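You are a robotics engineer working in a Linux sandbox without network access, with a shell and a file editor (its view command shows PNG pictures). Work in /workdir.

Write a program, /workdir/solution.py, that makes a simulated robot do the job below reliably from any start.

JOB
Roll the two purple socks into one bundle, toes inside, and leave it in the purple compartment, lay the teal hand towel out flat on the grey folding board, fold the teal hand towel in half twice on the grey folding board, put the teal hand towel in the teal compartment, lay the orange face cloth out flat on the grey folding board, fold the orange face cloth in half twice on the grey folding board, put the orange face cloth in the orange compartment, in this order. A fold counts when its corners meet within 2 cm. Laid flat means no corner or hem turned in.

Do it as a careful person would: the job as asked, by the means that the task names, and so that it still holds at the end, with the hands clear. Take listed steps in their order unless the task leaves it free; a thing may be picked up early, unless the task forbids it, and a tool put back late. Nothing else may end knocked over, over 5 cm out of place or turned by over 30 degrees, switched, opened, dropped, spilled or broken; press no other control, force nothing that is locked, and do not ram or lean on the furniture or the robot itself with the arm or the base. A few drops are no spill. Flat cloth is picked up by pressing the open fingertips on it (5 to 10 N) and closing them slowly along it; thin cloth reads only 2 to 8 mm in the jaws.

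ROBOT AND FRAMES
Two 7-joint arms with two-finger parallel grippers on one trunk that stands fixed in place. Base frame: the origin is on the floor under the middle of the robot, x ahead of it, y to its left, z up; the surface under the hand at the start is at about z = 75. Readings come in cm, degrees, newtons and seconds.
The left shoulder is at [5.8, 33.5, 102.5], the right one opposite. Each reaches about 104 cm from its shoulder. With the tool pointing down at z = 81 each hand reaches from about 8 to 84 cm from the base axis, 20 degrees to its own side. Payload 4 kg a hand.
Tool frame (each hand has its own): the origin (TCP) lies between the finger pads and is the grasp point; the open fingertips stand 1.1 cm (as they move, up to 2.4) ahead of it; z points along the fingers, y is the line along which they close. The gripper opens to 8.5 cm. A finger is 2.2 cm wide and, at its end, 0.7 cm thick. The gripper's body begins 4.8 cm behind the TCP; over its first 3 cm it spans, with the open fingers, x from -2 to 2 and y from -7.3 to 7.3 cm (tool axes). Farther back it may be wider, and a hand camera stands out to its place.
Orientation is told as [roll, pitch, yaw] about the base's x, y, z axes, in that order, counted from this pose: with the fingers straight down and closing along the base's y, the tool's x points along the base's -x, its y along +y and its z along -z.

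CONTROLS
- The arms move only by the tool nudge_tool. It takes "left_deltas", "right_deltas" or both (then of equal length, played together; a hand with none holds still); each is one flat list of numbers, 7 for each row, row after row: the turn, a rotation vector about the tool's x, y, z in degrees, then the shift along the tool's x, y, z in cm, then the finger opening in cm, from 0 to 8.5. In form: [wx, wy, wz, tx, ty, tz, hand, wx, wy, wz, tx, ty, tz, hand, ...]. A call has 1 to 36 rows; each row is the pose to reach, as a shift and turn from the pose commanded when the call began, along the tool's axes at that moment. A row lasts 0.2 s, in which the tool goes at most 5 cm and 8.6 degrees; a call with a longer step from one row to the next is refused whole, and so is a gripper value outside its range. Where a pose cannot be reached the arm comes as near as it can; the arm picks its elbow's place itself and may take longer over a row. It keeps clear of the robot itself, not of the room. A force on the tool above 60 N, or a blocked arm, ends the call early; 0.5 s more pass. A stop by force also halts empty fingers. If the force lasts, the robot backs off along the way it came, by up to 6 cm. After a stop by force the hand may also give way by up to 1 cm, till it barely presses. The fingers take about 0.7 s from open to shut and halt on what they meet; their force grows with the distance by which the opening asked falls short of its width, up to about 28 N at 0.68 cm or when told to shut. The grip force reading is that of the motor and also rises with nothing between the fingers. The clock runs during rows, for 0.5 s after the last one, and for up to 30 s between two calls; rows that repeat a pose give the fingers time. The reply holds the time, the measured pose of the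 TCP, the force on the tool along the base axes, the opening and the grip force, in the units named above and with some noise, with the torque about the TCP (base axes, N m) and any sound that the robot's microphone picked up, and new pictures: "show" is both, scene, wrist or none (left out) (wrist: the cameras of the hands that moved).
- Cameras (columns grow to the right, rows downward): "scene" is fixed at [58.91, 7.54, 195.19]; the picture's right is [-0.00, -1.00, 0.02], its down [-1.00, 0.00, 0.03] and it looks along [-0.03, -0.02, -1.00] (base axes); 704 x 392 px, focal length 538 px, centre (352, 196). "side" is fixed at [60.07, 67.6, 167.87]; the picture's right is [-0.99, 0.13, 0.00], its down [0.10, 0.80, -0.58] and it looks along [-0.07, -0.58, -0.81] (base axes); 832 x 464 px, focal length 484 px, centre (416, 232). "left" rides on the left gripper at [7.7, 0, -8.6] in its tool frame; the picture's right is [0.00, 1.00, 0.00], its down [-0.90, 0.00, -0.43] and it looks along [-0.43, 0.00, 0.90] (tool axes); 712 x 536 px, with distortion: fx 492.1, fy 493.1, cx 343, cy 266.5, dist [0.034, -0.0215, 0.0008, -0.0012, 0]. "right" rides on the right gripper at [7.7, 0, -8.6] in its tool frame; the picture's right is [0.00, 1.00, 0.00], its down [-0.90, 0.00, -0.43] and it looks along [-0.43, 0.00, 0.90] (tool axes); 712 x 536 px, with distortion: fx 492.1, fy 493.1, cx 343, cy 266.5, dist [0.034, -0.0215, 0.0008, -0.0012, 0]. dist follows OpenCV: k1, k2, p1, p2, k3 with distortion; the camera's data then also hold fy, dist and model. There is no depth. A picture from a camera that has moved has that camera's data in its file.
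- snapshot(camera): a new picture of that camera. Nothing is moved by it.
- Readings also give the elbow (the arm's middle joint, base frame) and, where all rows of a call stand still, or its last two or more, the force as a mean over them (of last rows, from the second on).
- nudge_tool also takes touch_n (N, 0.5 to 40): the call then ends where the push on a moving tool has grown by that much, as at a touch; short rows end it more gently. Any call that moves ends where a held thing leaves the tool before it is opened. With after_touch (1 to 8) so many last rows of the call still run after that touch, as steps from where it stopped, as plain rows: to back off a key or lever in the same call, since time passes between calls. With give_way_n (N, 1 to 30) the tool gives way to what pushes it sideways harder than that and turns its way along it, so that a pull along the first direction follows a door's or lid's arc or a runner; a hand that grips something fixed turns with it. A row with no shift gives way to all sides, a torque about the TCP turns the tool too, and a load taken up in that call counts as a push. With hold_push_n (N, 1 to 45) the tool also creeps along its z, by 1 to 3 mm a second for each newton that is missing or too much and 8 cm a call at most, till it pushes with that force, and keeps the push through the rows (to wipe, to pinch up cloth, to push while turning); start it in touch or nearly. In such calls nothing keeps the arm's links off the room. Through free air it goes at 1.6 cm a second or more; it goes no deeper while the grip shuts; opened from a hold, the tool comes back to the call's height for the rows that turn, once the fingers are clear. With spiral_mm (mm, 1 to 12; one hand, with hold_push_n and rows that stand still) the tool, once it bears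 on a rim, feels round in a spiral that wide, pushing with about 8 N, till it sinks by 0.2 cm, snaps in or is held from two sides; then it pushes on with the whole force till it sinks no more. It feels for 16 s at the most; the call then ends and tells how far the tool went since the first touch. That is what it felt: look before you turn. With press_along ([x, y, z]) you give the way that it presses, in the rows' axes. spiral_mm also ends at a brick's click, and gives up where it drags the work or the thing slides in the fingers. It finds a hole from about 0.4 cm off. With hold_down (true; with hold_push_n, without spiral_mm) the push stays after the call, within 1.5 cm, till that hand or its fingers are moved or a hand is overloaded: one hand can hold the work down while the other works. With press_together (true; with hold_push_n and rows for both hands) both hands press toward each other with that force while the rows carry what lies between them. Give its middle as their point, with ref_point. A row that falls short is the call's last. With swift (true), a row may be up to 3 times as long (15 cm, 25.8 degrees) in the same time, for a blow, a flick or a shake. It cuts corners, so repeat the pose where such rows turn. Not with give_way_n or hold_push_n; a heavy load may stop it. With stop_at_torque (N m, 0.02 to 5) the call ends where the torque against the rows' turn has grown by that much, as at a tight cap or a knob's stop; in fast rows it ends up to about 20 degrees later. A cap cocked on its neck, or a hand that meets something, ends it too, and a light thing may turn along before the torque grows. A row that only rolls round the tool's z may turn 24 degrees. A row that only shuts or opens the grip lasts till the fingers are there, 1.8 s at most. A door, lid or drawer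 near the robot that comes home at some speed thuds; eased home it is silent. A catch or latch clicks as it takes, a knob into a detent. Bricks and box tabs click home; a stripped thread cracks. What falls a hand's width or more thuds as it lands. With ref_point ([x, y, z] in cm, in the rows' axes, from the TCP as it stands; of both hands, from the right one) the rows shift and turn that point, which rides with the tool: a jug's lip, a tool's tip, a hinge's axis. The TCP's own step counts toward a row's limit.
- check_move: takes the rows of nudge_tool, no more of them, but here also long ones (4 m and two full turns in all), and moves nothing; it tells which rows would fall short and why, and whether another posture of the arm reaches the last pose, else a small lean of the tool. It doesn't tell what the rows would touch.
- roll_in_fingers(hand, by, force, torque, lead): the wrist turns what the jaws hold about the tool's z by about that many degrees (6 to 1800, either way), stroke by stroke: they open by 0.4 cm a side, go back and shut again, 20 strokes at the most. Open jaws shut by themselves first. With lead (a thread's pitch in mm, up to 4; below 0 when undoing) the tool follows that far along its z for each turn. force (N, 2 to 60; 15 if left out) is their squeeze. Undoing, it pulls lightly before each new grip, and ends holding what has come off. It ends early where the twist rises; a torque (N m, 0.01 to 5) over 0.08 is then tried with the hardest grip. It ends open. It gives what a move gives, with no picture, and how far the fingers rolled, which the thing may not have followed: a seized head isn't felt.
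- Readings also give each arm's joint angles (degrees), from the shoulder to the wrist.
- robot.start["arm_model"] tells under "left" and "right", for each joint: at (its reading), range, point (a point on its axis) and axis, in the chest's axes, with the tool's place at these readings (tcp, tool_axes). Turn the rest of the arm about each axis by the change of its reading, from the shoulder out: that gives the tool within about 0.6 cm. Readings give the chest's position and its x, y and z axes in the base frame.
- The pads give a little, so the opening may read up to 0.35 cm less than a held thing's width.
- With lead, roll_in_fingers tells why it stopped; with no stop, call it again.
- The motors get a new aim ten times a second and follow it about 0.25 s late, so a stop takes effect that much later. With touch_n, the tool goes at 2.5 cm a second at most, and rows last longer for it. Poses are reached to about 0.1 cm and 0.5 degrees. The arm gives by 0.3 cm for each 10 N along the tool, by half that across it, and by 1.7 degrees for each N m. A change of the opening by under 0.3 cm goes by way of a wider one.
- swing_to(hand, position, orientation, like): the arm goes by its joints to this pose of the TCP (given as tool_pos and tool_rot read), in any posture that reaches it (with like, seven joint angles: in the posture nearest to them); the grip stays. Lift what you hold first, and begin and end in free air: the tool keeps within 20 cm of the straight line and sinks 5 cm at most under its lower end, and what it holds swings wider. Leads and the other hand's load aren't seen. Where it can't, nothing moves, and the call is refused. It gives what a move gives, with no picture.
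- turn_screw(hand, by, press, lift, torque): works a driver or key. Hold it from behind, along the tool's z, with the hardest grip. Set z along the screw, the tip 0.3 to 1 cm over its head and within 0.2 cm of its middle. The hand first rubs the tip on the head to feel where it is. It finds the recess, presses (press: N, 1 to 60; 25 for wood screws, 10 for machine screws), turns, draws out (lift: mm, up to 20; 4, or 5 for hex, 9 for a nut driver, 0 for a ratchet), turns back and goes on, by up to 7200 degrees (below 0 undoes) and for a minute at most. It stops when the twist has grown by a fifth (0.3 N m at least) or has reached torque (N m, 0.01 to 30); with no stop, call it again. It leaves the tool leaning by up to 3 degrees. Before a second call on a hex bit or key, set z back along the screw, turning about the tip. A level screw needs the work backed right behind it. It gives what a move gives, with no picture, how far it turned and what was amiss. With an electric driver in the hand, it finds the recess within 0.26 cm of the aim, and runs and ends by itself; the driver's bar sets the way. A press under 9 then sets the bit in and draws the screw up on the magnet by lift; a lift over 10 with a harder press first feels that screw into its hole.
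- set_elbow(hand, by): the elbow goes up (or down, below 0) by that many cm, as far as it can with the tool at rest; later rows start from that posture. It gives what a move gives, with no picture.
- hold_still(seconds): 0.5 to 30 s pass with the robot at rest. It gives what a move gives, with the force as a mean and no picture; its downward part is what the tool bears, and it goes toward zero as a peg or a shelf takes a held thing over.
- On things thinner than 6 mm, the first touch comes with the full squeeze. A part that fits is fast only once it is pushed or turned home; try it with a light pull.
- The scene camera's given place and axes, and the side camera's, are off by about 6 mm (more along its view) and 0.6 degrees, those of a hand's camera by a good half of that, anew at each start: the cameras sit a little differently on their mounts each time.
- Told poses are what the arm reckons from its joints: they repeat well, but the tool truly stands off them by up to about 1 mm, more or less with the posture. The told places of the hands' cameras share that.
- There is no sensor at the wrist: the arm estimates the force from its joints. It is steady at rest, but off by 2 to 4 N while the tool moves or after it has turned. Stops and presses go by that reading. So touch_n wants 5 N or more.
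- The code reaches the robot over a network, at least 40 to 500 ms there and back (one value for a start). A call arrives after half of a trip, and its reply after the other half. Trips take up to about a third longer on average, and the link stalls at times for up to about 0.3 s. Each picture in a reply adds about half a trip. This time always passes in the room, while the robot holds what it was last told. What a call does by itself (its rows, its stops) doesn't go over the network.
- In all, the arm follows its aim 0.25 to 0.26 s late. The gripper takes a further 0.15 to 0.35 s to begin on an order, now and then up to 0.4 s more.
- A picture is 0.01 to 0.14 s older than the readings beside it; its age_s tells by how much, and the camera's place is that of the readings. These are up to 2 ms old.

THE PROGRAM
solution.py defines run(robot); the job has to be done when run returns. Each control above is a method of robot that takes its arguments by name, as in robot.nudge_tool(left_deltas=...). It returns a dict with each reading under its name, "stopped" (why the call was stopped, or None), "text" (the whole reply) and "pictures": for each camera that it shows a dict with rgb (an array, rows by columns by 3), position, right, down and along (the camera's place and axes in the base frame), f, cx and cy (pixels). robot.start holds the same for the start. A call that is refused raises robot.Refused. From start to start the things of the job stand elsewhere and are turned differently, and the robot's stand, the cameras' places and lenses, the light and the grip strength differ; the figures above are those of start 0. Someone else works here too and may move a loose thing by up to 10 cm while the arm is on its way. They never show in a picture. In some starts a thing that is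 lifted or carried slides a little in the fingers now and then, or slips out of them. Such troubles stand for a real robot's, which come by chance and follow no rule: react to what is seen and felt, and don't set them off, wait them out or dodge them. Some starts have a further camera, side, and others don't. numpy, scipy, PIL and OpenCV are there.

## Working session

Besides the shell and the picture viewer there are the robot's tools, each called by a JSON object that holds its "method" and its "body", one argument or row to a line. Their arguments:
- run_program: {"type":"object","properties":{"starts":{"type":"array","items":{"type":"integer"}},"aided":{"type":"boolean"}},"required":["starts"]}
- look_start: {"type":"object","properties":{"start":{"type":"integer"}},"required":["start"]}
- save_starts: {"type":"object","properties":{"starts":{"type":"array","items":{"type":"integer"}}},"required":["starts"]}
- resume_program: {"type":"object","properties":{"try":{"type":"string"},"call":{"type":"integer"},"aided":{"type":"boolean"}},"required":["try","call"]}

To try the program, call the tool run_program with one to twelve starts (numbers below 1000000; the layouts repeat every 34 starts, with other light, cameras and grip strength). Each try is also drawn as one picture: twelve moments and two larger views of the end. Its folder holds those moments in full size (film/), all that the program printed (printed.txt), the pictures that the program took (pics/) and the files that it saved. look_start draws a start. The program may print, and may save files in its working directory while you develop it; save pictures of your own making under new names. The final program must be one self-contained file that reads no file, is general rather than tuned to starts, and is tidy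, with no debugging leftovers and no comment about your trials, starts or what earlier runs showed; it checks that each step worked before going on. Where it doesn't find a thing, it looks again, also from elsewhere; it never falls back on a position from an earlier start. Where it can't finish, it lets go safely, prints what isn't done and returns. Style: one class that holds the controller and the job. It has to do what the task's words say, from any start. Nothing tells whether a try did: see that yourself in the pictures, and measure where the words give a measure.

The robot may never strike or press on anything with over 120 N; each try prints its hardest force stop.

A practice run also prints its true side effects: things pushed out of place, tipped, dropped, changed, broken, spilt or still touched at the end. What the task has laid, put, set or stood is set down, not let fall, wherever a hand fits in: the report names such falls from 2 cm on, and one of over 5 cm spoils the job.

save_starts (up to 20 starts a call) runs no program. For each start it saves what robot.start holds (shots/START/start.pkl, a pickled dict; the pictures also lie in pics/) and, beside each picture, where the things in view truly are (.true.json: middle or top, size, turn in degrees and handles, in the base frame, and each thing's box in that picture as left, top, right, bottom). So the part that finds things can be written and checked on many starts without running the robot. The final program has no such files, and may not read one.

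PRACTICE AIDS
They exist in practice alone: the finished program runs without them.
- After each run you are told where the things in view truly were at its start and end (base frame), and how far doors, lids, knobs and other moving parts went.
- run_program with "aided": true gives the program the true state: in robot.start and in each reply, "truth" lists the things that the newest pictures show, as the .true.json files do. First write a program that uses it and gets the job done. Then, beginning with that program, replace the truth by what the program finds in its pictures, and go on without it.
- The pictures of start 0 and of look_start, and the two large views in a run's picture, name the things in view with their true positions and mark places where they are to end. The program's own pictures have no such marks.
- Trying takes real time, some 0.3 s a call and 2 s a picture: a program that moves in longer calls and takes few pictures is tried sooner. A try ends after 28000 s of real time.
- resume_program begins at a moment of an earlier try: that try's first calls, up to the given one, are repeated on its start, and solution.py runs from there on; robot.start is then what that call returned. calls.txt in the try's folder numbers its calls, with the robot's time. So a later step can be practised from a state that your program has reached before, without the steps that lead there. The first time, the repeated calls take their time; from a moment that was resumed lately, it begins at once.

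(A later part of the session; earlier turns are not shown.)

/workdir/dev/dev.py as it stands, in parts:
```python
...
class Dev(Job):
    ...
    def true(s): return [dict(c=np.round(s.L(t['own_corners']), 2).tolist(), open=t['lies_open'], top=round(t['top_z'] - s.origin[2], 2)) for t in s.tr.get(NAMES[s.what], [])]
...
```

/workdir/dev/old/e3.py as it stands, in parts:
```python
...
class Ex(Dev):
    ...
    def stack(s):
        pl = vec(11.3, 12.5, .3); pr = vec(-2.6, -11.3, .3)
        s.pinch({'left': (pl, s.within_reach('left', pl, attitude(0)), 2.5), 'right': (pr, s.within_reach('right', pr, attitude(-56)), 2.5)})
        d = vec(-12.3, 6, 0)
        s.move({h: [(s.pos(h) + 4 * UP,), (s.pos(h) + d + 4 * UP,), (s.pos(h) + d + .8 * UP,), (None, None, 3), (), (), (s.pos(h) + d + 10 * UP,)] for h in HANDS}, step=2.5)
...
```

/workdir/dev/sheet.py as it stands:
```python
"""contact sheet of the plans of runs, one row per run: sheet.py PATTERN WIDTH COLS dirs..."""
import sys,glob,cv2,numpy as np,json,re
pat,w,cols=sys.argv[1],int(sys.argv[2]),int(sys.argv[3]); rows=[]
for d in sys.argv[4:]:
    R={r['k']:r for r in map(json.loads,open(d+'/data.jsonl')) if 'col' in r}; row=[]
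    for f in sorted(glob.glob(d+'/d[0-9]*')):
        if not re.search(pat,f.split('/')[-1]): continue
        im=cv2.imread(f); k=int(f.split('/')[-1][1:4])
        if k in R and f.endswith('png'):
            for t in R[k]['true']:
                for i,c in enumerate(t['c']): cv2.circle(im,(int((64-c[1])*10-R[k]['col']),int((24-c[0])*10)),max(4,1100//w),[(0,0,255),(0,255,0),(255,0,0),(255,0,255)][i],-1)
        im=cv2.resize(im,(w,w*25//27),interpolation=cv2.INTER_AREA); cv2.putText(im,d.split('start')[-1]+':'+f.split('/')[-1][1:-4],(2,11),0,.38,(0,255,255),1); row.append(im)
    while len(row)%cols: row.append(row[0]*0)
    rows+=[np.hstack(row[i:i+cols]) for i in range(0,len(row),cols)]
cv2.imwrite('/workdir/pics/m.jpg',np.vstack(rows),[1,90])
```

```bash
cd /workdir; cat > dev/ana.py <<'E'
import sys,json,numpy as np
np.set_printoptions(precision=1,suppress=True,linewidth=220)
for d in sys.argv[2:]:
    print('==',d); last=None
    for r in map(json.loads,open(d+'/data.jsonl')):
        if r['stage'] not in sys.argv[1].split(',') or not r['true']: continue
        key={'f1':'first','f2':'second','stow':'stow','flat':'lay'}.get(r['stage'])
        if key and r.get('P') and (r['stage'],r['P'][key])!=last:
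            last=(r['stage'],r['P'][key]); print('  P',r['stage'],' '.join('%s=%s'%kv for kv in r['P'][key].items()))
        t=r['true'][0]; c=np.array(t['c'])
        print('  ',r['stage'],r['tag'],'d%d'%r['k'],' '.join('(%.1f %.1f %.1f)'%tuple(x) for x in c),'open',t['open'],'top',t['top'], ' '.join('%s o%.2f @%s'%(h[0],r['opening'][h],np.array(r['tips'][h])) for h in r.get('tips',[]) if r['opening'][h]<3))
E
python3 dev/ana.py f1,f2,stow runs/007_start{1,19,10,30,5,7}
```

```text
== runs/007_start1
  P f1 depth=2.4 spare=0.8 cant=5 drift=0.4 height=1.6 shift=0 sweep=2 open=3.5 short=0.0
   f1 pinched d14 (-15.6 19.4 0.3) (7.0 19.1 1.7) (7.8 -19.4 1.3) (-14.3 -20.0 0.7) open 0.95 top 1.7 l o0.26 @[ 7.  17.6  0.7] r o0.40 @[  8.  -18.1   0.7]
   f1 put d16 (-16.1 19.4 0.3) (-13.2 19.4 2.5) (-13.5 -19.3 2.0) (-14.4 -20.0 0.4) open 0.49 top 3.0 l o0.26 @[-13.1  17.9   1.4] r o0.40 @[-13.4 -18.    1.4]
   f1 look d17 (-16.1 19.4 0.3) (-14.1 19.8 1.1) (-15.8 -19.1 1.5) (-14.4 -20.0 0.4) open 0.52 top 2.3 
  P f2 depth=3.2 spare=1.0 cant=0 drift=1 height=2.6 shift=0 sweep=0 open=4.5 short=0.0 aside=4.0
   f2 pinched d18 (-16.1 19.4 0.3) (-14.1 19.8 1.1) (-14.9 -16.8 2.7) (-14.3 -19.4 1.3) open 0.52 top 2.9 l o0.59 @[-12.1 -16.5   0.8]
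   f2 put d19 (-16.1 19.4 0.3) (-13.9 19.9 1.3) (-14.7 17.3 4.4) (-19.5 3.3 0.1) open 0.32 top 5.2 l o0.43 @[-12.1  16.5   2.4]
   f2 look d20 (-16.1 19.4 0.3) (-14.1 19.9 0.8) (-15.6 19.4 1.1) (-19.5 3.5 0.1) open 0.32 top 4.8 
  P stow depth=3.8 spare=1.0 cant=12 drift=0 height=1.5 lean=20 short=2.0
   stow pinched d21 (-16.1 19.4 0.3) (-13.9 19.8 0.8) (-14.9 19.2 1.3) (-19.5 3.3 0.1) open 0.3 top 5.1 r o0.92 @[-8.   1.3  1.1]
   stow hanging d22 (5.7 -28.3 0.8) (5.5 -27.1 2.5) (8.8 -26.3 3.5) (1.7 -32.8 9.7) open 0.12 top 24.6 r o0.82 @[  7.6 -29.3  22.4]
   stow put d23 (5.3 -29.3 -0.3) (4.9 -28.5 0.3) (8.7 -28.3 0.4) (1.7 -37.3 -0.3) open 0.25 top 7.8 r o0.82 @[  7.6 -43.7   5.4]
   stow at d24 (5.3 -29.3 -0.3) (4.9 -28.5 0.3) (8.7 -28.3 0.4) (1.7 -37.3 -0.3) open 0.3 top 3.5 
== runs/007_start19
  P f1 depth=3.1 spare=0.8 cant=0 drift=1 height=0.8 shift=0 sweep=2 open=3.5 short=0.0
   f1 pinched d21 (-15.2 19.7 0.4) (6.2 18.9 2.7) (7.5 -20.1 0.7) (-14.6 -19.7 1.1) open 0.97 top 2.66 l o0.36 @[ 6.2 17.9  0.5] r o0.40 @[  7.5 -18.3   0.5]
   f1 put d23 (-15.2 19.7 0.4) (-12.3 19.2 3.0) (-11.6 -19.7 1.1) (-14.4 -19.8 1.2) open 0.5 top 2.96 l o0.36 @[-12.3  18.1   0.9] r o0.40 @[-11.5 -18.    0.9]
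   f1 look d24 (-14.9 19.8 0.4) (-14.3 19.5 1.4) (-14.7 -19.1 1.9) (-14.6 -19.8 0.9) open 0.52 top 2.56 
  P f2 depth=3.2 spare=1.0 cant=0 drift=0.4 height=1.6 shift=0 sweep=0 open=4.5 short=0.0 aside=4.0
   f2 pinched d25 (-14.9 19.8 0.4) (-14.2 19.3 1.4) (-14.3 -20.0 1.8) (-14.0 -20.1 1.2) open 0.51 top 2.96 l o0.72 @[-10.3 -18.4   0.7]
   f2 put d26 (-14.9 19.8 0.4) (-14.1 19.3 1.5) (-15.0 17.6 2.8) (-10.7 14.5 4.9) open 0.26 top 4.86 l o0.61 @[-10.7  16.5   1.4]
   f2 look d27 (-14.9 19.8 0.4) (-13.9 18.8 1.3) (-14.9 17.8 1.4) (-15.1 16.5 1.8) open 0.26 top 4.16 
  P stow depth=2.5 spare=1.0 cant=0 drift=0.5 height=1.5 lean=0 short=2.0
   stow pinched d28 (-14.9 19.8 0.4) (-13.9 18.8 1.2) (-14.9 17.7 1.3) (-15.2 16.2 1.8) open 0.25 top 4.46 r o0.79 @[-8.3  1.7  1.4]
   stow hanging d29 (0.4 -25.4 1.5) (4.2 -26.6 1.5) (3.2 -26.4 3.4) (1.0 -26.4 6.9) open 0.11 top 22.66 r o0.76 @[  7.7 -29.5  20.8]
   stow put d30 (-0.4 -28.7 -0.2) (3.9 -28.9 0.6) (3.2 -30.4 1.0) (0.6 -33.0 0.4) open 0.28 top 4.06 r o0.76 @[  7.5 -47.6   1.2]
   stow at d31 (-0.4 -28.7 -0.2) (3.9 -28.9 0.6) (3.2 -30.4 1.0) (0.6 -32.9 0.4) open 0.29 top 3.46 
== runs/007_start10
  P f1 depth=2.4 spare=0.8 cant=0 drift=0.4 height=0.8 shift=1 sweep=0 open=3.5 short=0.0
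   f1 pinched d10 (6.8 21.9 1.3) (-15.2 19.9 1.4) (-13.8 -19.6 0.7) (7.9 -17.4 0.2) open 0.96 top 1.44 l o0.40 @[ 7.  19.8  0.5] r o0.40 @[  7.6 -15.9   0.4]
   f1 put d12 (-13.7 20.6 1.8) (-15.2 19.9 1.1) (-13.8 -19.6 0.7) (-11.3 -19.2 0.7) open 0.49 top 2.24 l o0.40 @[-13.6  18.6   0.9] r o0.40 @[-11.5 -17.8   0.9]
   f1 look d13 (-16.8 20.2 0.7) (-15.7 20.1 0.3) (-13.9 -19.4 0.6) (-14.3 -18.9 2.1) open 0.52 top 2.14 
  P f2 depth=3.2 spare=1.0 cant=0 drift=0.4 height=2.6 shift=1 sweep=0 open=4.5 short=0.0 aside=5.8
   f2 pinched d14 (-17.0 19.6 0.7) (-15.7 20.1 0.5) (-13.8 -19.6 0.7) (-13.2 -19.4 1.9) open 0.5 top 2.84 l o0.43 @[ -9.  -17.1   0.6]
   f2 put d15 (-16.9 19.6 0.5) (-15.7 20.1 0.5) (-6.3 1.7 3.6) (-14.9 14.7 3.4) open 0.29 top 4.84 l o0.43 @[-11.2  17.4   2.2]
   f2 look d16 (-16.9 19.6 0.3) (-15.7 20.1 0.4) (-6.6 2.9 3.3) (-16.4 21.8 1.7) open 0.29 top 5.44 
  P f1 depth=2.4 spare=0.8 cant=5 drift=1 height=0.8 shift=1 sweep=2 open=3.5 short=0.0
   f1 pinched d21 (-18.5 19.5 0.3) (4.4 19.5 0.6) (4.1 -19.9 1.3) (-18.3 -19.2 0.5) open 0.95 top 1.64 l o0.40 @[ 4.4 18.1  0.5] r o0.31 @[  4.1 -18.6   0.8]
   f1 put d23 (-18.5 19.5 0.3) (-16.5 19.6 0.9) (-16.1 -19.1 1.7) (-18.5 -19.2 0.3) open 0.49 top 2.74 l o0.37 @[-16.4  18.2   0.8] r o0.31 @[-16.  -17.8   1.2]
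   f1 look d24 (-18.5 19.5 0.3) (-18.2 19.3 1.2) (-18.2 -18.8 1.3) (-18.5 -19.1 0.3) open 0.5 top 2.24 
  P f2 depth=4.4 spare=1.0 cant=0 drift=0.4 height=1.6 shift=1 sweep=0 open=4.5 short=0.0 aside=5.8
   f2 pinched d25 (-18.5 19.5 0.3) (-18.1 19.2 1.2) (-17.4 -18.4 3.4) (-17.3 -19.4 0.6) open 0.48 top 3.64 l o0.68 @[-12.6 -16.9   0.6]
   f2 put d26 (-18.5 19.5 0.3) (-18.0 19.2 1.2) (-17.9 15.6 4.6) (-16.7 11.8 3.1) open 0.26 top 4.64 l o0.71 @[-12.8  14.8   1.7]
   f2 look d27 (-18.5 19.5 0.3) (-17.8 19.9 1.1) (-18.2 19.3 1.9) (-18.4 18.4 2.5) open 0.26 top 4.44 
  P stow depth=2.5 spare=1.0 cant=12 drift=0 height=1.5 lean=20 short=2.0
   stow pinched d28 (-18.5 19.4 0.3) (-17.8 19.6 1.1) (-18.3 19.0 1.7) (-18.6 17.5 2.3) open 0.26 top 4.54 r o0.87 @[-11.2   1.6   1.3]
   stow hanging d29 (0.1 -29.6 2.0) (1.1 -28.8 2.4) (4.4 -28.1 2.5) (1.3 -28.4 5.8) open 0.09 top 23.34 r o0.84 @[  7.6 -30.2  21.1]
   stow put d30 (-0.0 -31.5 -0.3) (1.4 -31.0 0.5) (4.3 -30.6 0.6) (1.5 -31.7 1.0) open 0.27 top 3.34 r o0.84 @[  7.7 -47.7   1.1]
   stow at d31 (-0.0 -31.5 -0.3) (1.4 -31.0 0.5) (4.2 -30.6 0.6) (1.5 -31.7 1.0) open 0.28 top 3.34 
== runs/007_start30
  P f1 depth=3.1 spare=0.8 cant=0 drift=0.4 height=0.8 shift=1 sweep=0 open=3.5 short=0.0
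   f1 pinched d12 (13.1 -11.7 0.2) (-8.7 -11.5 1.0) (-8.7 13.1 0.6) (13.1 12.9 0.3) open 0.97 top 1.47 l o0.56 @[13.1 11.4  0.3] r o0.56 @[ 13.1 -10.4   0.4]
   f1 put d14 (-6.2 -11.3 0.6) (-8.8 -11.6 0.6) (-8.7 13.1 0.6) (-5.6 13.1 0.8) open 0.51 top 2.17 l o0.56 @[-5.6 11.7  0.8] r o0.56 @[-6.2 -9.9  0.7]
   f1 look d15 (-9.7 -10.8 2.1) (-8.8 -11.5 0.3) (-8.9 13.2 0.5) (-8.8 12.9 2.0) open 0.52 top 2.37 
  P f2 depth=4.4 spare=1.0 cant=0 drift=0.4 height=1.6 shift=0 sweep=0 open=4.5 short=0.0 aside=4.0
   f2 pinched d16 (-8.1 -7.6 3.5) (-8.2 -9.5 0.3) (-8.9 13.2 0.5) (-8.8 12.8 2.0) open 0.48 top 3.47 l o0.84 @[-5.6 -8.1  0.5]
   f2 put d17 (-7.1 9.8 4.4) (-7.6 7.2 2.1) (-8.9 13.2 0.5) (-8.9 12.7 1.8) open 0.28 top 5.87 l o0.84 @[-5.   8.7  1.6]
   f2 look d18 (-8.6 13.2 1.6) (-8.2 11.1 3.2) (-8.9 13.2 0.6) (-9.0 12.9 1.1) open 0.28 top 4.37 
  P stow depth=2.5 spare=1.0 cant=12 drift=0.5 height=1.5 lean=0 short=2.0
   stow pinched d19 (-8.4 13.3 1.6) (-7.6 11.0 2.9) (-8.8 13.2 0.6) (-9.0 12.9 1.1) open 0.27 top 4.97 r o0.64 @[-3.1  1.8  0.9]
   stow hanging d20 (-4.1 -18.2 0.3) (-12.5 -21.1 5.3) (-16.4 -26.2 2.6) (-9.1 -18.4 0.3) open 0.16 top 16.17 r o0.40 @[-10.1 -25.   15. ]
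   stow put d21 (-2.6 -21.8 3.6) (-12.1 -27.8 3.6) (-15.8 -25.7 -0.2) (-7.1 -20.3 2.6) open 0.34 top 6.17 r o0.40 @[ -9.9 -37.4   0.8]
   stow at d22 (-2.6 -21.7 3.4) (-12.2 -27.8 3.7) (-15.8 -25.7 -0.2) (-7.2 -20.2 2.5) open 0.36 top 5.27 
== runs/007_start5
== runs/007_start7
```

```bash
cd /workdir; grep -h -A1 "NOTE sides" runs/007_start{19,30,2,11}/log.txt | grep -v '^--' | cut -c1-200 | grep NOTE | head -50; cat shots/0/*scene*.true.json 2>/dev/null | head -c 1500; ls shots/0 shots/0/pics
```

```text
[263.1 1306 #81] NOTE sides [36.  20.9 36.3  9.2] 488.8700000000001 [ -5.8  21.6 -12.2 -13.8   7.8 -19.9   1.5  15.9]
[291.4 1463 #89] NOTE sides [38.1 22.1 34.9 22.3] 813.5100000000001 [-13.9  19.6 -13.3 -18.4   8.8 -19.5   8.   15.4]
[317.2 1584 #97] NOTE sides [39.1 20.9 39.1 22.2] 861.5700000000002 [-13.5  19.2 -13.8 -19.8   7.1 -21.    8.7  18. ]
[338.1 1662 #105] NOTE sides [38.9 21.  39.6 23.5] 867.4900000000001 [-13.7  19.5 -14.2 -19.4   6.8 -20.6   9.9  18.9]
[361.1 1721 #113] NOTE sides [38.7 21.2 39.7 23.5] 869.0100000000002 [-14.5  19.3 -14.2 -19.4   7.  -20.4   9.   19.3]
[383.1 1810 #121] NOTE sides [38.3 20.9 39.6 23.3] 848.6600000000002 [-14.7  19.3 -14.2 -19.    6.7 -19.9   8.6  19.7]
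[404.4 1879 #129] NOTE sides [38.7 20.8 39.7 23.5] 864.7700000000002 [-13.5  19.6 -14.3 -19.2   6.5 -20.6  10.   19. ]
[425.6 1943 #137] NOTE sides [39.1 25.  39.7 24. ] 968.5000000000002 [-15.2  19.6 -14.6 -19.5  10.4 -20.1   8.8  19.6]
[115.4  323 #29] NOTE sides [21.6 11.9 17.4  8.7] 238.02000000000004 [-0.  18.  -8.4 -2.   3.2 -4.4  6.9 12.6]
[146.8  458 #37] NOTE sides [ 2.6 24.9 21.7 31.1] 309.87000000000006 [-13.8 -11.1 -12.4 -13.3   6.    3.4  -8.5  19.5]
[178.5  578 #45] NOTE sides [23.4 24.4 24.7 22.6] 539.2900000000001 [-11.4  12.8 -12.3 -10.5  12.1 -12.   11.1  12.7]
[209.7  681 #53] NOTE sides [24.2 24.6 25.4 23.8] 598.6700000000001 [ -8.9  13.   -9.6 -11.2  15.  -12.1  14.9  13.3]
[222.3  703 #57] NOTE sides [24.2 24.5 25.4 23.8] 598.4300000000001 [ -8.9  13.   -9.5 -11.2  15.  -12.1  14.9  13.3]
[234.4  723 #61] NOTE sides [24.2 24.5 25.4 23.8] 599.5800000000002 [ -8.9  13.   -9.5 -11.2  15.  -12.1  14.9  13.3]
[ 95.9  280 #26] NOTE sides [17.5 15.9 15.7  7. ] 211.83000000000004 [ -6.4  13.6 -12.4  -2.8   3.4  -0.3   0.4  15.1]
[123.6  417 #34] NOTE sides [26.4  3.1 22.5 19. ] 295.1000000000001 [-15.6  10.5 -15.5 -15.9 -12.5 -16.5   1.1   1.4]
[146.9  525 #42] NOTE sides [25.8  8.5 20.1 17.4] 283.53000000000003 [-15.3  11.5 -17.8 -14.2  -9.3 -14.7  -0.1   3.1]
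[165.8  592 #47] NOTE sides [25.4  8.5 20.4 17.1] 289.80000000000007 [-14.9  10.9 -18.2 -14.3  -9.8 -14.9   0.2   2.8]
[186.3  658 #52] NOTE sides [24.2  8.8 20.4 17.6] 292.2900000000001 [-14.6  10.6 -18.7 -13.3 -10.1 -15.    0.9   2.2]
[214.1  774 #60] NOTE sides [23.1 21.7  6.  23.3] 334.4800000000001 [-18.6   8.3 -15.3 -14.5   3.1  -2.9   4.2   3. ]
[242.3  887 #68] NOTE sides [23.4 21.7 24.4 23.3] 559.3400000000001 [-16.9   8.2 -15.4 -15.1   6.2 -15.4   6.4   9. ]
[273.8  967 #79] NOTE sides [23.1 23.8 22.7 23.4] 569.6200000000001 [-14.3   8.5 -16.7 -14.5   7.  -14.3   9.1   8.2]
[303.2 1084 #87] NOTE sides [35.2  9.9 22.8  9.2] 292.1700000000001 [-15.6  16.3 -19.3 -18.7 -11.4 -12.9  -9.1   9.8]
[ 78.7  278 #25] NOTE sides [19.5 10.2 15.6  5.9] 167.67000000000004 [-6.9 13.9 -7.6 -5.6  1.4 -0.8 -1.  14.6]
[102.3  390 #33] NOTE sides [20.8 19.8 24.6 17.4] 462.1400000000001 [-13.6   7.9 -14.5 -12.8   5.1 -10.7   2.8  13.8]
[123.2  461 #41] NOTE sides [23.4 24.3 24.4 24. ] 576.2900000000001 [-15.7   7.4 -16.  -16.    8.3 -16.8   8.3   7.6]
[144.9  527 #49] NOTE sides [23.6 24.  24.5 24.4] 583.6100000000001 [-15.7   7.8 -14.3 -15.8   9.6 -15.9   8.7   8.6]
[166.0  600 #57] NOTE sides [23.6 23.7 24.5 24.6] 584.6700000000001 [-16.    7.4 -16.6 -16.2   7.1 -17.8   8.6   6.6]
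[191.6  675 #65] NOTE sides [24.2 24.4 24.3 24.2] 602.5000000000001 [-15.7   8.4 -16.2 -15.8   8.2 -16.2   8.5   8.1]
[228.3  792 #79] NOTE sides [11.2 13.1 11.3 11.5] 154.15000000000003 [-16.4   8.7 -17.3  -2.4  -4.3  -2.7  -4.9   8.5]
[252.2  873 #86] NOTE sides [21.3 13.1 22.8 14.4] 302.31000000000006 [-11.9   3.5  -2.9 -15.8   4.7  -5.   -4.5  15.8]
[283.1  976 #95] NOTE sides [ 1.4 27.7  8.6 31.1] 271.56000000000006 [-17.6  13.4 -17.8  12.    7.8   1.4  13.1   8.2]
[313.5 1052 #105] NOTE sides [ 1.1 29.5 13.2 25.3] 272.37000000000006 [-17.8  12.5 -17.6  11.5  11.3   5.4   7.   17.9]
[341.3 1119 #115] NOTE sides [ 0.9 29.7 12.4 26. ] 275.49000000000007 [-17.7  12.  -17.5  11.1  11.9   7.2   7.4  18.7]
[383.1 1252 #126] NOTE sides [ 2.8 23.8 23.2 30. ] 298.93000000000006 [-20.8 -13.9 -19.5 -16.4   0.   -2.9 -14.3  15.4]
[412.8 1398 #134] NOTE sides [22.6 24.3 24.9 24.5] 572.0200000000001 [-18.2   8.  -19.5 -14.5   4.6 -17.2   6.3   7.6]
[433.3 1493 #142] NOTE sides [24.  22.4 24.5 23.5] 584.6800000000001 [-15.4   7.7 -15.3 -16.3   7.1 -16.1   8.1   8.4]
[464.1 1632 #153] NOTE sides [23.5 23.8 24.4 22.7] 568.3300000000002 [-15.1   7.2 -15.  -16.3   8.7 -15.8   7.6   8.6]
shots/0:
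pics
start.pkl

shots/0/pics:
000_left.json
000_left.png
000_left.true.json
000_right.json
000_right.png
000_right.true.json
000_scene.json
000_scene.png
000_scene.true.json
000_side.json
000_side.png
000_side.true.json
```

```bash
cd /workdir; python3 dev/sheet.py 'look|at' 250 8 runs/007_start19 runs/007_start11; ls runs/007_start19 runs/007_start10; python3 -c "
import json;d=json.load(open('shots/0/pics/000_scene.true.json'))
for t in (d if isinstance(d,list) else d['things']): print(json.dumps(t)[:420])"
```

```text
runs/007_start10:
calls.txt
d001_at.png
d002_at.png
d003_fetchat.png
d004_fetchat.png
d005_flatlook.png
d006_flatlook.png
d007_flatlook.png
d008_flatlook.png
d009_f1pinched_right.jpg
d010_f1pinched_left.jpg
d011_f1put_right.jpg
d012_f1put_left.jpg
d013_f1look.png
d014_f2pinched_left.jpg
d015_f2put_left.jpg
d016_f2look.png
d017_flatlook.png
d018_flatlook.png
d019_flatlook.png
d020_f1pinched_right.jpg
d021_f1pinched_left.jpg
d022_f1put_right.jpg
d023_f1put_left.jpg
d024_f1look.png
d025_f2pinched_left.jpg
d026_f2put_left.jpg
d027_f2look.png
d028_stowpinched_right.jpg
d029_stowhanging_right.jpg
d030_stowput_right.jpg
d031_stowat.png
data.jsonl
film
film.png
log.txt
pics
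printed.txt
solution.py

runs/007_start19:
calls.txt
d001_at.png
d002_at.png
d003_sockslook.png
d004_failed_right.jpg
d005_failed_left.jpg
d006_sockslook.png
d007_sockslook.png
d008_socksat.png
d009_socksat.png
d010_fetchat.png
d011_fetchat.png
d012_flatlook.png
d013_flatlook.png
d014_flatlook.png
d015_flatlook.png
d016_flatlook.png
d017_flatlook.png
d018_flatlook.png
d019_flatlook.png
d020_f1pinched_right.jpg
d021_f1pinched_left.jpg
d022_f1put_right.jpg
d023_f1put_left.jpg
d024_f1look.png
d025_f2pinched_left.jpg
d026_f2put_left.jpg
d027_f2look.png
d028_stowpinched_right.jpg
d029_stowhanging_right.jpg
d030_stowput_right.jpg
d031_stowat.png
data.jsonl
film
film.png
log.txt
pics
printed.txt
solution.py
{"name": "purple compartment", "top": [58.9, -45.0, 75.5], "size": [13.9, 16.6], "yaw": -90.0}
{"name": "purple sock", "centre": [64.7, 6.7, 76.5], "corners": [[73.6, 24.9, 76.4], [65.5, 24.9, 76.7], [51.3, -6.6, 76.8], [57.0, -8.8, 76.7]], "top_z": 77.2, "own_corners": [[51.5, -7.2, 76.8], [72.6, 2.5, 76.3], [73.6, 24.9, 76.4], [65.5, 24.9, 76.7]], "lies_open": 1.0, "neck": [62.6, 5.3, 76.4], "box": [263, 115, 418, 218]}
{"name": "purple sock", "centre": [77.5, 0.7, 76.5], "corners": [[86.4, 18.9, 76.4], [78.3, 18.9, 76.7], [64.1, -12.6, 76.8], [69.8, -14.8, 76.7]], "top_z": 77.2, "own_corners": [[64.3, -13.2, 76.8], [85.4, -3.5, 76.3], [86.4, 18.9, 76.4], [78.3, 18.9, 76.7]], "lies_open": 1.0, "neck": [75.4, -0.7, 76.4], "box": [291, 56, 445, 160]}
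{"name": "teal hand towel", "centre": [74.8, 38.4, 77.1], "corners": [[83.6, 47.3, 77.6], [63.5, 48.0, 76.2], [65.6, 30.1, 75.7], [82.6, 30.0, 78.0]], "top_z": 80.8, "own_corners": [[63.5, 48.0, 76.2], [65.6, 30.1, 75.7], [80.5, 29.3, 79.9], [83.6, 47.3, 77.6]], "lies_open": 0.36, "box": [151, 68, 241, 162]}
{"name": "grey folding board", "top": [68.5, 3.8, 76.2], "size": [44.0, 38.0], "yaw": -90.0}
{"name": "teal compartment", "top": [76.1, -36.5, 75.5], "size": [30.8, 16.6], "yaw": -90.0}
{"name": "orange face cloth", "centre": [56.2, 39.2, 77.0], "corners": [[63.9, 47.9, 79.9], [50.6, 48.5, 76.6], [49.0, 30.9, 79.1], [62.3, 31.0, 75.7]], "top_z": 81.5, "own_corners": [[61.4, 46.9, 81.5], [50.6, 48.5, 76.6], [51.0, 34.2, 80.9], [61.1, 30.3, 75.7]], "lies_open": 0.44, "box": [150, 153, 239, 232]}
{"name": "orange compartment", "top": [58.9, -29.3, 75.5], "size": [16.3, 16.6], "yaw": -90.0}
{"name": "cream wash tray", "centre": [66.3, 39.0, 76.7], "size": [19.0, 35.0, 3.5], "yaw": -92.0, "tilt": 0, "foot_top_z": [75.0, 78.5], "box": [150, 66, 245, 232]}
{"name": "grey folding board", "centre": [68.5, 3.8, 75.6], "size": [44.0, 38.0, 1.2], "yaw": -90.0, "tilt": 0, "foot_top_z": [75.0, 76.2], "box": [259, 52, 460, 226]}
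```

View /workdir/pics/m.jpg

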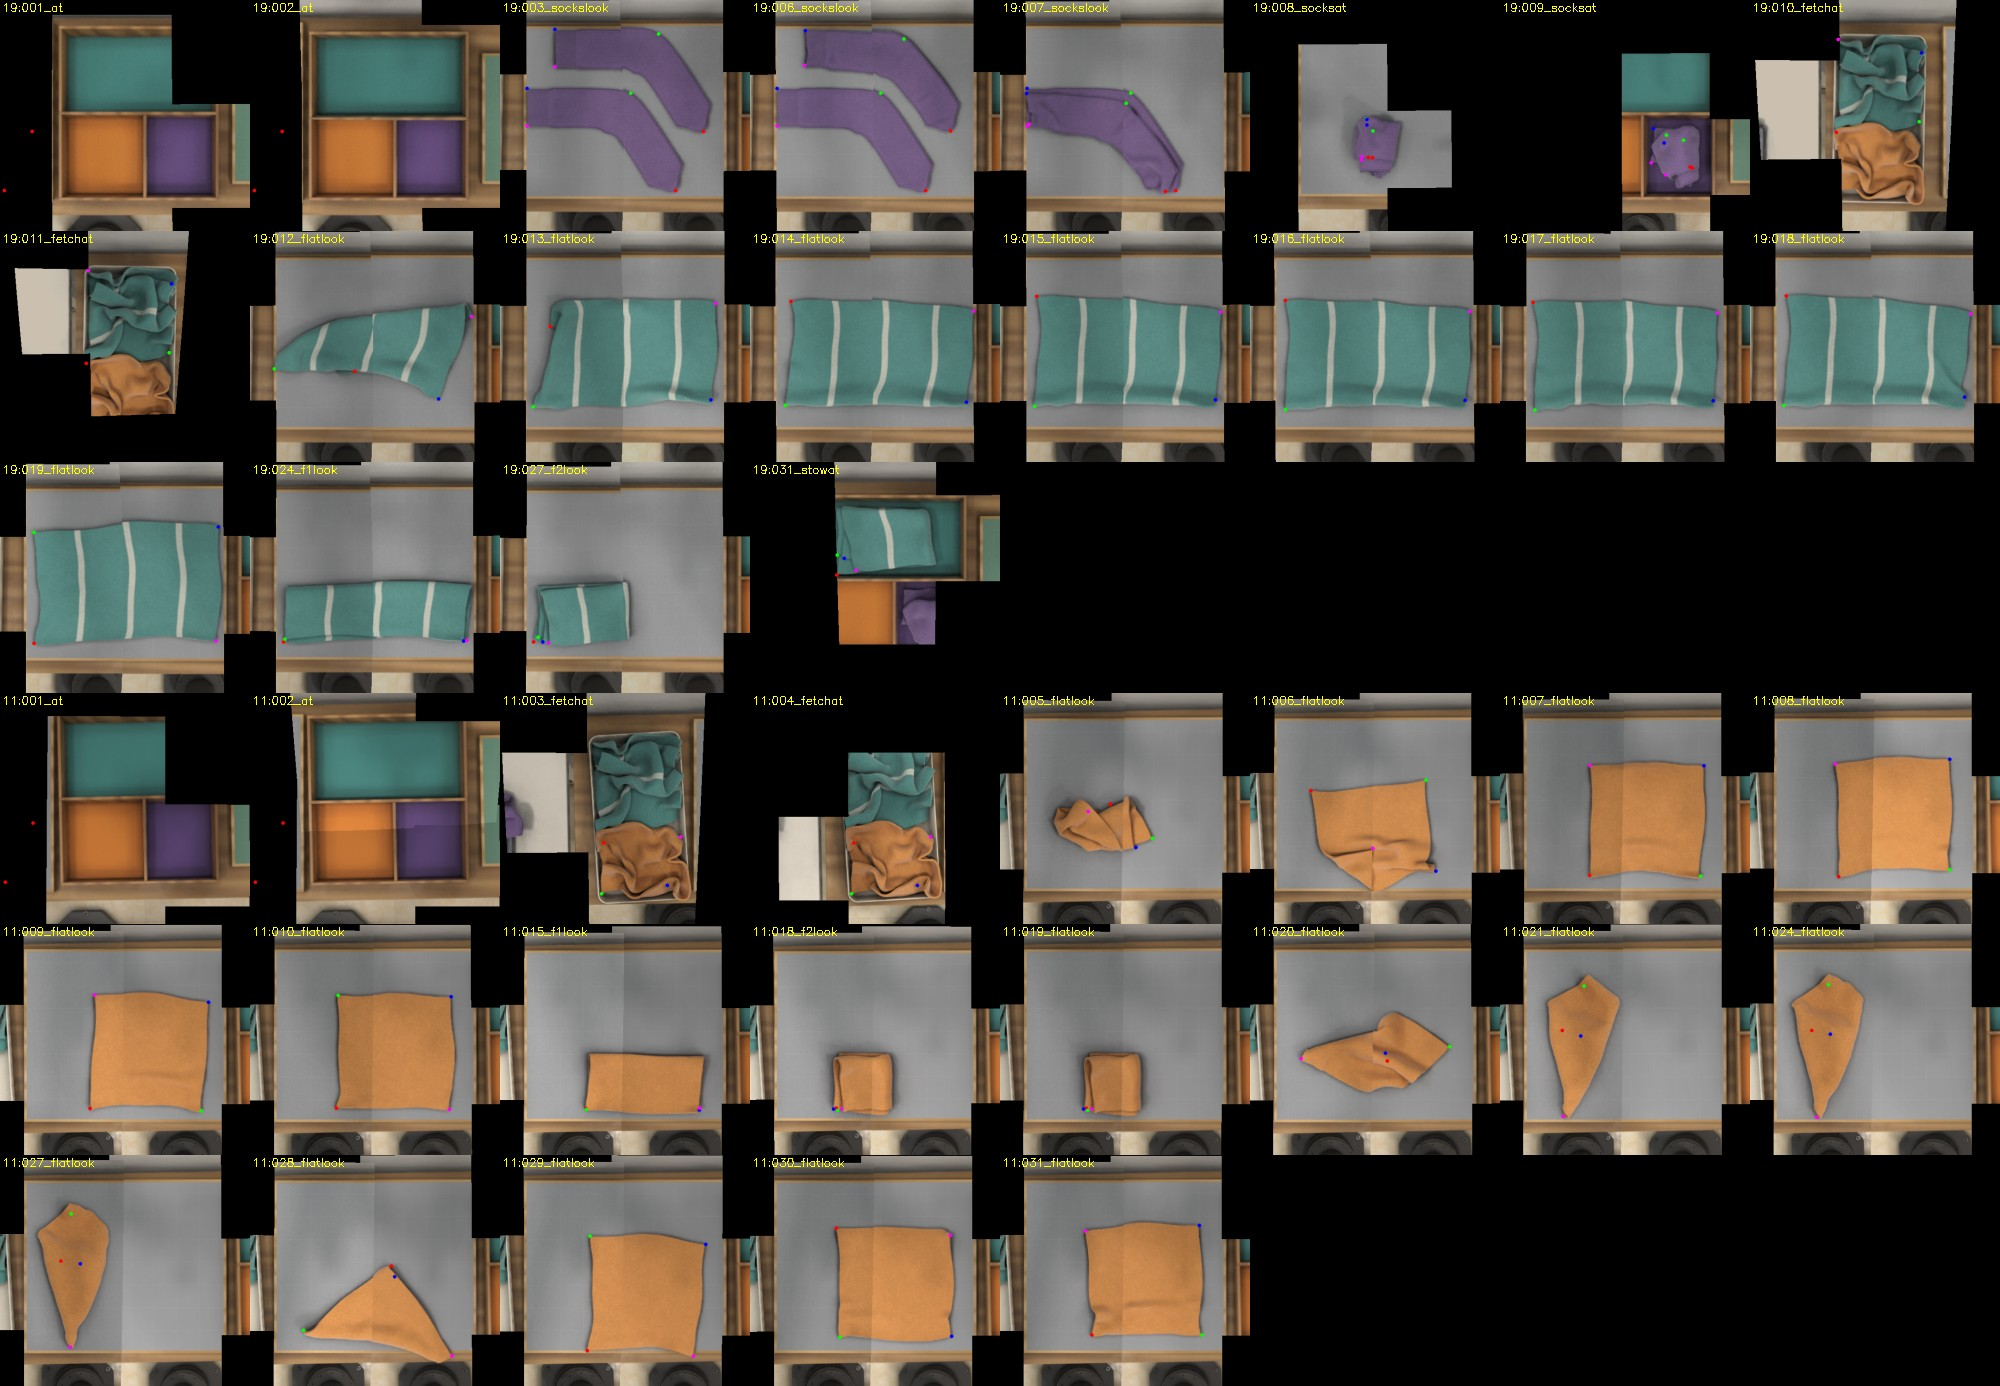

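```bash
cd /workdir; python3 dev/ana.py f1,f2,stow runs/007_start{11,2,9,8,18,23} | cut -c1-200; cat > dev/crop.py <<'E'
import sys,json,cv2,numpy as np
# crop.py HALF SCALE COLS dir:k ...
half,sc,cols=int(sys.argv[1]),float(sys.argv[2]),int(sys.argv[3]); ims=[]
import glob
for a in sys.argv[4:]:
    d,k=a.split(':'); k=int(k); r=[r for r in map(json.loads,open(d+'/data.jsonl')) if r['k']==k and 'col' in r][0]
    im=cv2.imread(glob.glob(d+'/d%03d_*'%k)[0]); c=np.array(r['true'][0]['c'])
    P=np.stack([(64-c[:,1])*10-r['col'],(24-c[:,0])*10],1); m=P.mean(0)+[half*.45,-half*.35]
    M=np.array([[sc,0,sc*(half-m[0])],[0,sc,sc*(half-m[1])]]); o=cv2.warpAffine(im,M,(int(2*half*sc),)*2,flags=cv2.INTER_CUBIC)
    for i,p in enumerate(P): cv2.circle(o,tuple((M@[*p,1]).astype(int).tolist()),3,[(0,0,255),(0,255,0),(255,0,0),(255,0,255)][i],-1)
    cv2.putText(o,d.split('start')[-1]+':%d'%k,(2,14),0,.5,(0,255,255),1); ims.append(o)
while len(ims)%cols: ims.append(ims[0]*0)
cv2.imwrite('/workdir/pics/m.jpg',np.vstack([np.hstack(ims[i:i+cols]) for i in range(0,len(ims),cols)]),[1,92])
E
python3 dev/crop.py 110 2 4 runs/007_start19:24 runs/007_start19:27 runs/007_start10:24 runs/007_start10:27 runs/007_start11:15 runs/007_start11:18 runs/007_start30:15 runs/007_start30:18
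```

```text
== runs/007_start11
  P f1 depth=3.1 spare=0.8 cant=5 drift=1 height=1.6 shift=0 sweep=2 open=3.5 short=0.0
   f1 pinched d12 (-15.9 8.4 0.4) (5.6 7.2 2.5) (5.7 -16.1 0.2) (-15.8 -16.3 0.9) open 0.95 top 2.5 l o0.51 @[5.7 6.5 0.4] r o0.55 @[  5.7 -14.1   0.6]
   f1 put d14 (-15.9 8.4 0.5) (-12.9 7.4 3.6) (-13.6 -16.2 1.5) (-15.8 -16.3 1.0) open 0.49 top 3.6 l o0.55 @[-12.9   6.7   1.4] r o0.61 @[-13.6 -14.2   1.4]
   f1 look d15 (-15.9 8.4 0.3) (-16.1 8.3 1.3) (-16.3 -16.1 2.4) (-15.9 -16.2 1.0) open 0.53 top 2.5 
  P f2 depth=4.4 spare=1.0 cant=0 drift=0.4 height=1.6 shift=0 sweep=2 open=4.5 short=0.0 aside=4.0
   f2 pinched d16 (-15.9 8.2 0.3) (-16.3 7.6 1.2) (-15.7 -13.3 2.9) (-15.0 -13.3 1.0) open 0.48 top 3.6 l o1.04 @[-12.4 -12.9   0.6]
   f2 put d17 (-15.8 8.3 0.3) (-16.3 7.6 0.9) (-15.6 2.4 4.0) (-15.1 2.3 2.2) open 0.26 top 5.5 l o0.97 @[-12.4   2.8   1.5]
   f2 look d18 (-15.8 8.3 0.3) (-16.3 8.0 0.8) (-16.0 8.9 1.3) (-16.1 7.2 2.6) open 0.28 top 4.2 
== runs/007_start2
== runs/007_start9
== runs/007_start8
  P f1 depth=3.1 spare=0.8 cant=0 drift=1 height=0.8 shift=1 sweep=2 open=3.5 short=0.0
   f1 pinched d11 (12.1 -19.9 0.2) (-9.7 -19.7 0.5) (-9.9 19.9 0.4) (12.1 18.9 1.2) open 0.96 top 1.67 l o0.69 @[11.8 17.5  0.5] r o0.64 @[ 11.8 -18.6   0.6]
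   f1 put d13 (-6.5 -19.5 0.7) (-9.7 -19.7 0.6) (-10.1 19.8 0.4) (-6.8 19.5 1.6) open 0.45 top 2.37 l o0.37 @[-7.2 18.1  1.4] r o0.48 @[ -6.7 -18.4   1.1]
   f1 look d14 (-14.7 -17.9 0.7) (-9.8 -19.7 0.5) (-10.1 19.8 0.4) (-14.9 18.0 0.9) open 0.53 top 2.07 
  P f2 depth=4.4 spare=1.0 cant=9 drift=1 height=1.6 shift=0 sweep=0 open=4.5 short=0.0 aside=4.0
   f2 pinched d15 (-14.3 -15.6 1.4) (-9.8 -15.7 0.2) (-10.1 19.9 0.4) (-14.9 18.0 0.9) open 0.5 top 2.87 l o1.20 @[-10.9 -13.9   0.4]
   f2 put d16 (-14.6 13.3 2.0) (-10.5 12.6 1.4) (-10.1 19.9 0.4) (-14.9 18.0 0.9) open 0.28 top 5.37 l o1.20 @[-11.1  14.4   1.6]
   f2 look d17 (-14.7 18.4 2.1) (-11.2 12.6 2.9) (-9.9 19.9 0.4) (-14.9 18.0 1.0) open 0.28 top 4.97 
== runs/007_start18
== runs/007_start23
```

View /workdir/pics/m.jpg

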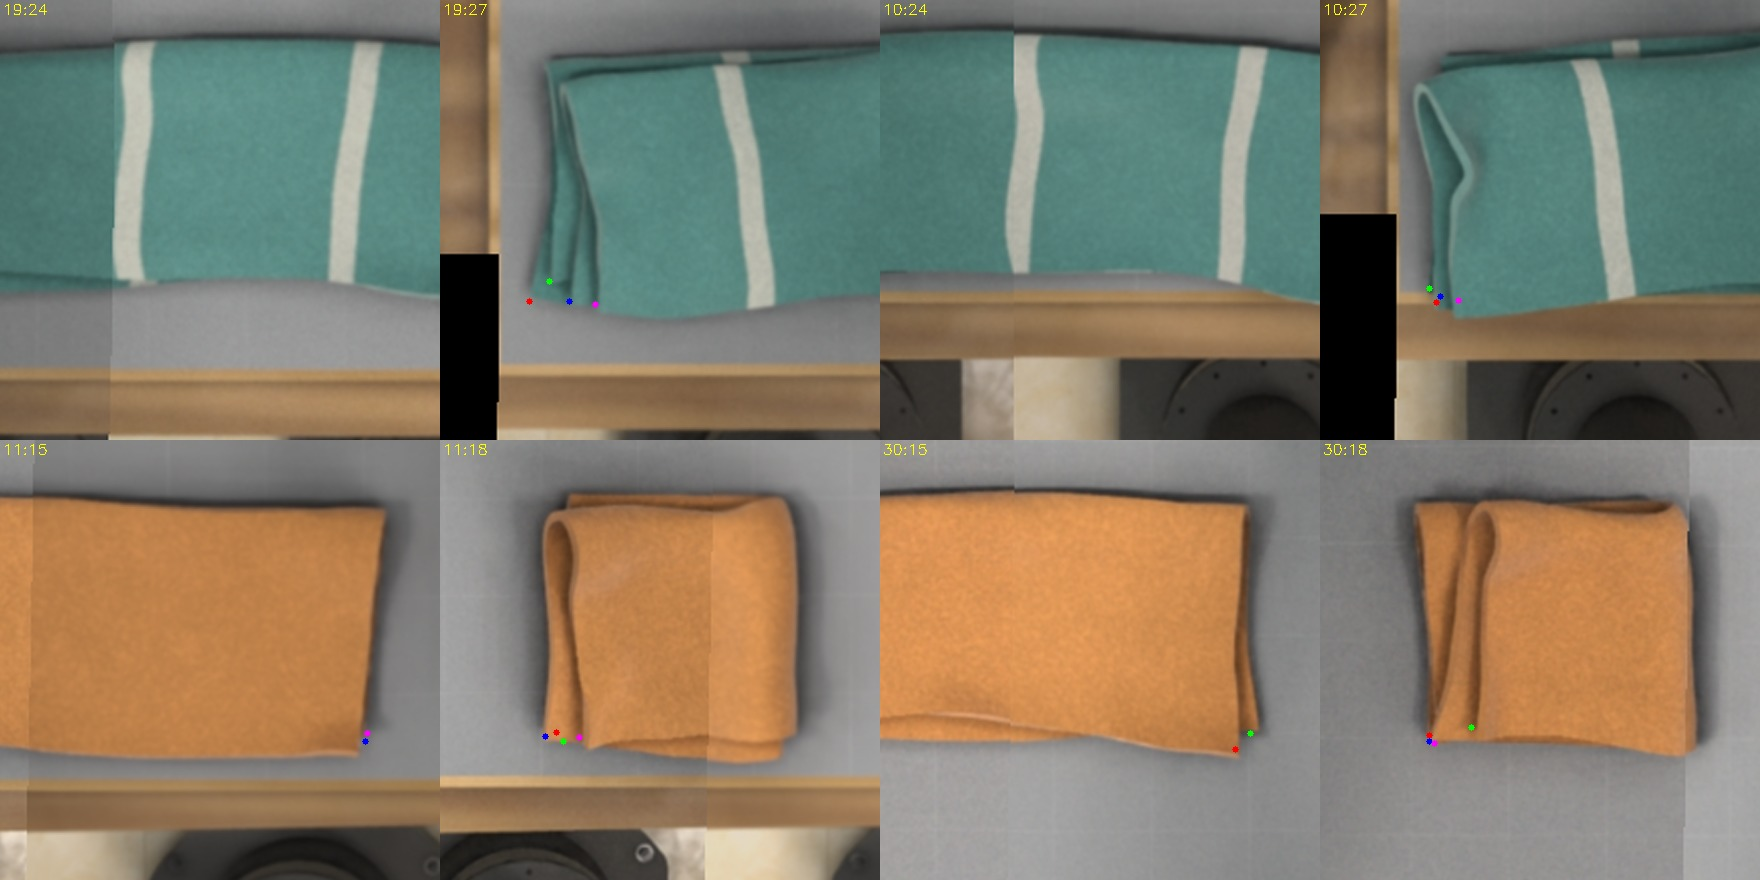

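```bash
cd /workdir; python3 dev/sheet.py 'flatlook' 200 10 runs/007_start{5,7,10,1,2,30,9,18}
```

```text
(no output)
```

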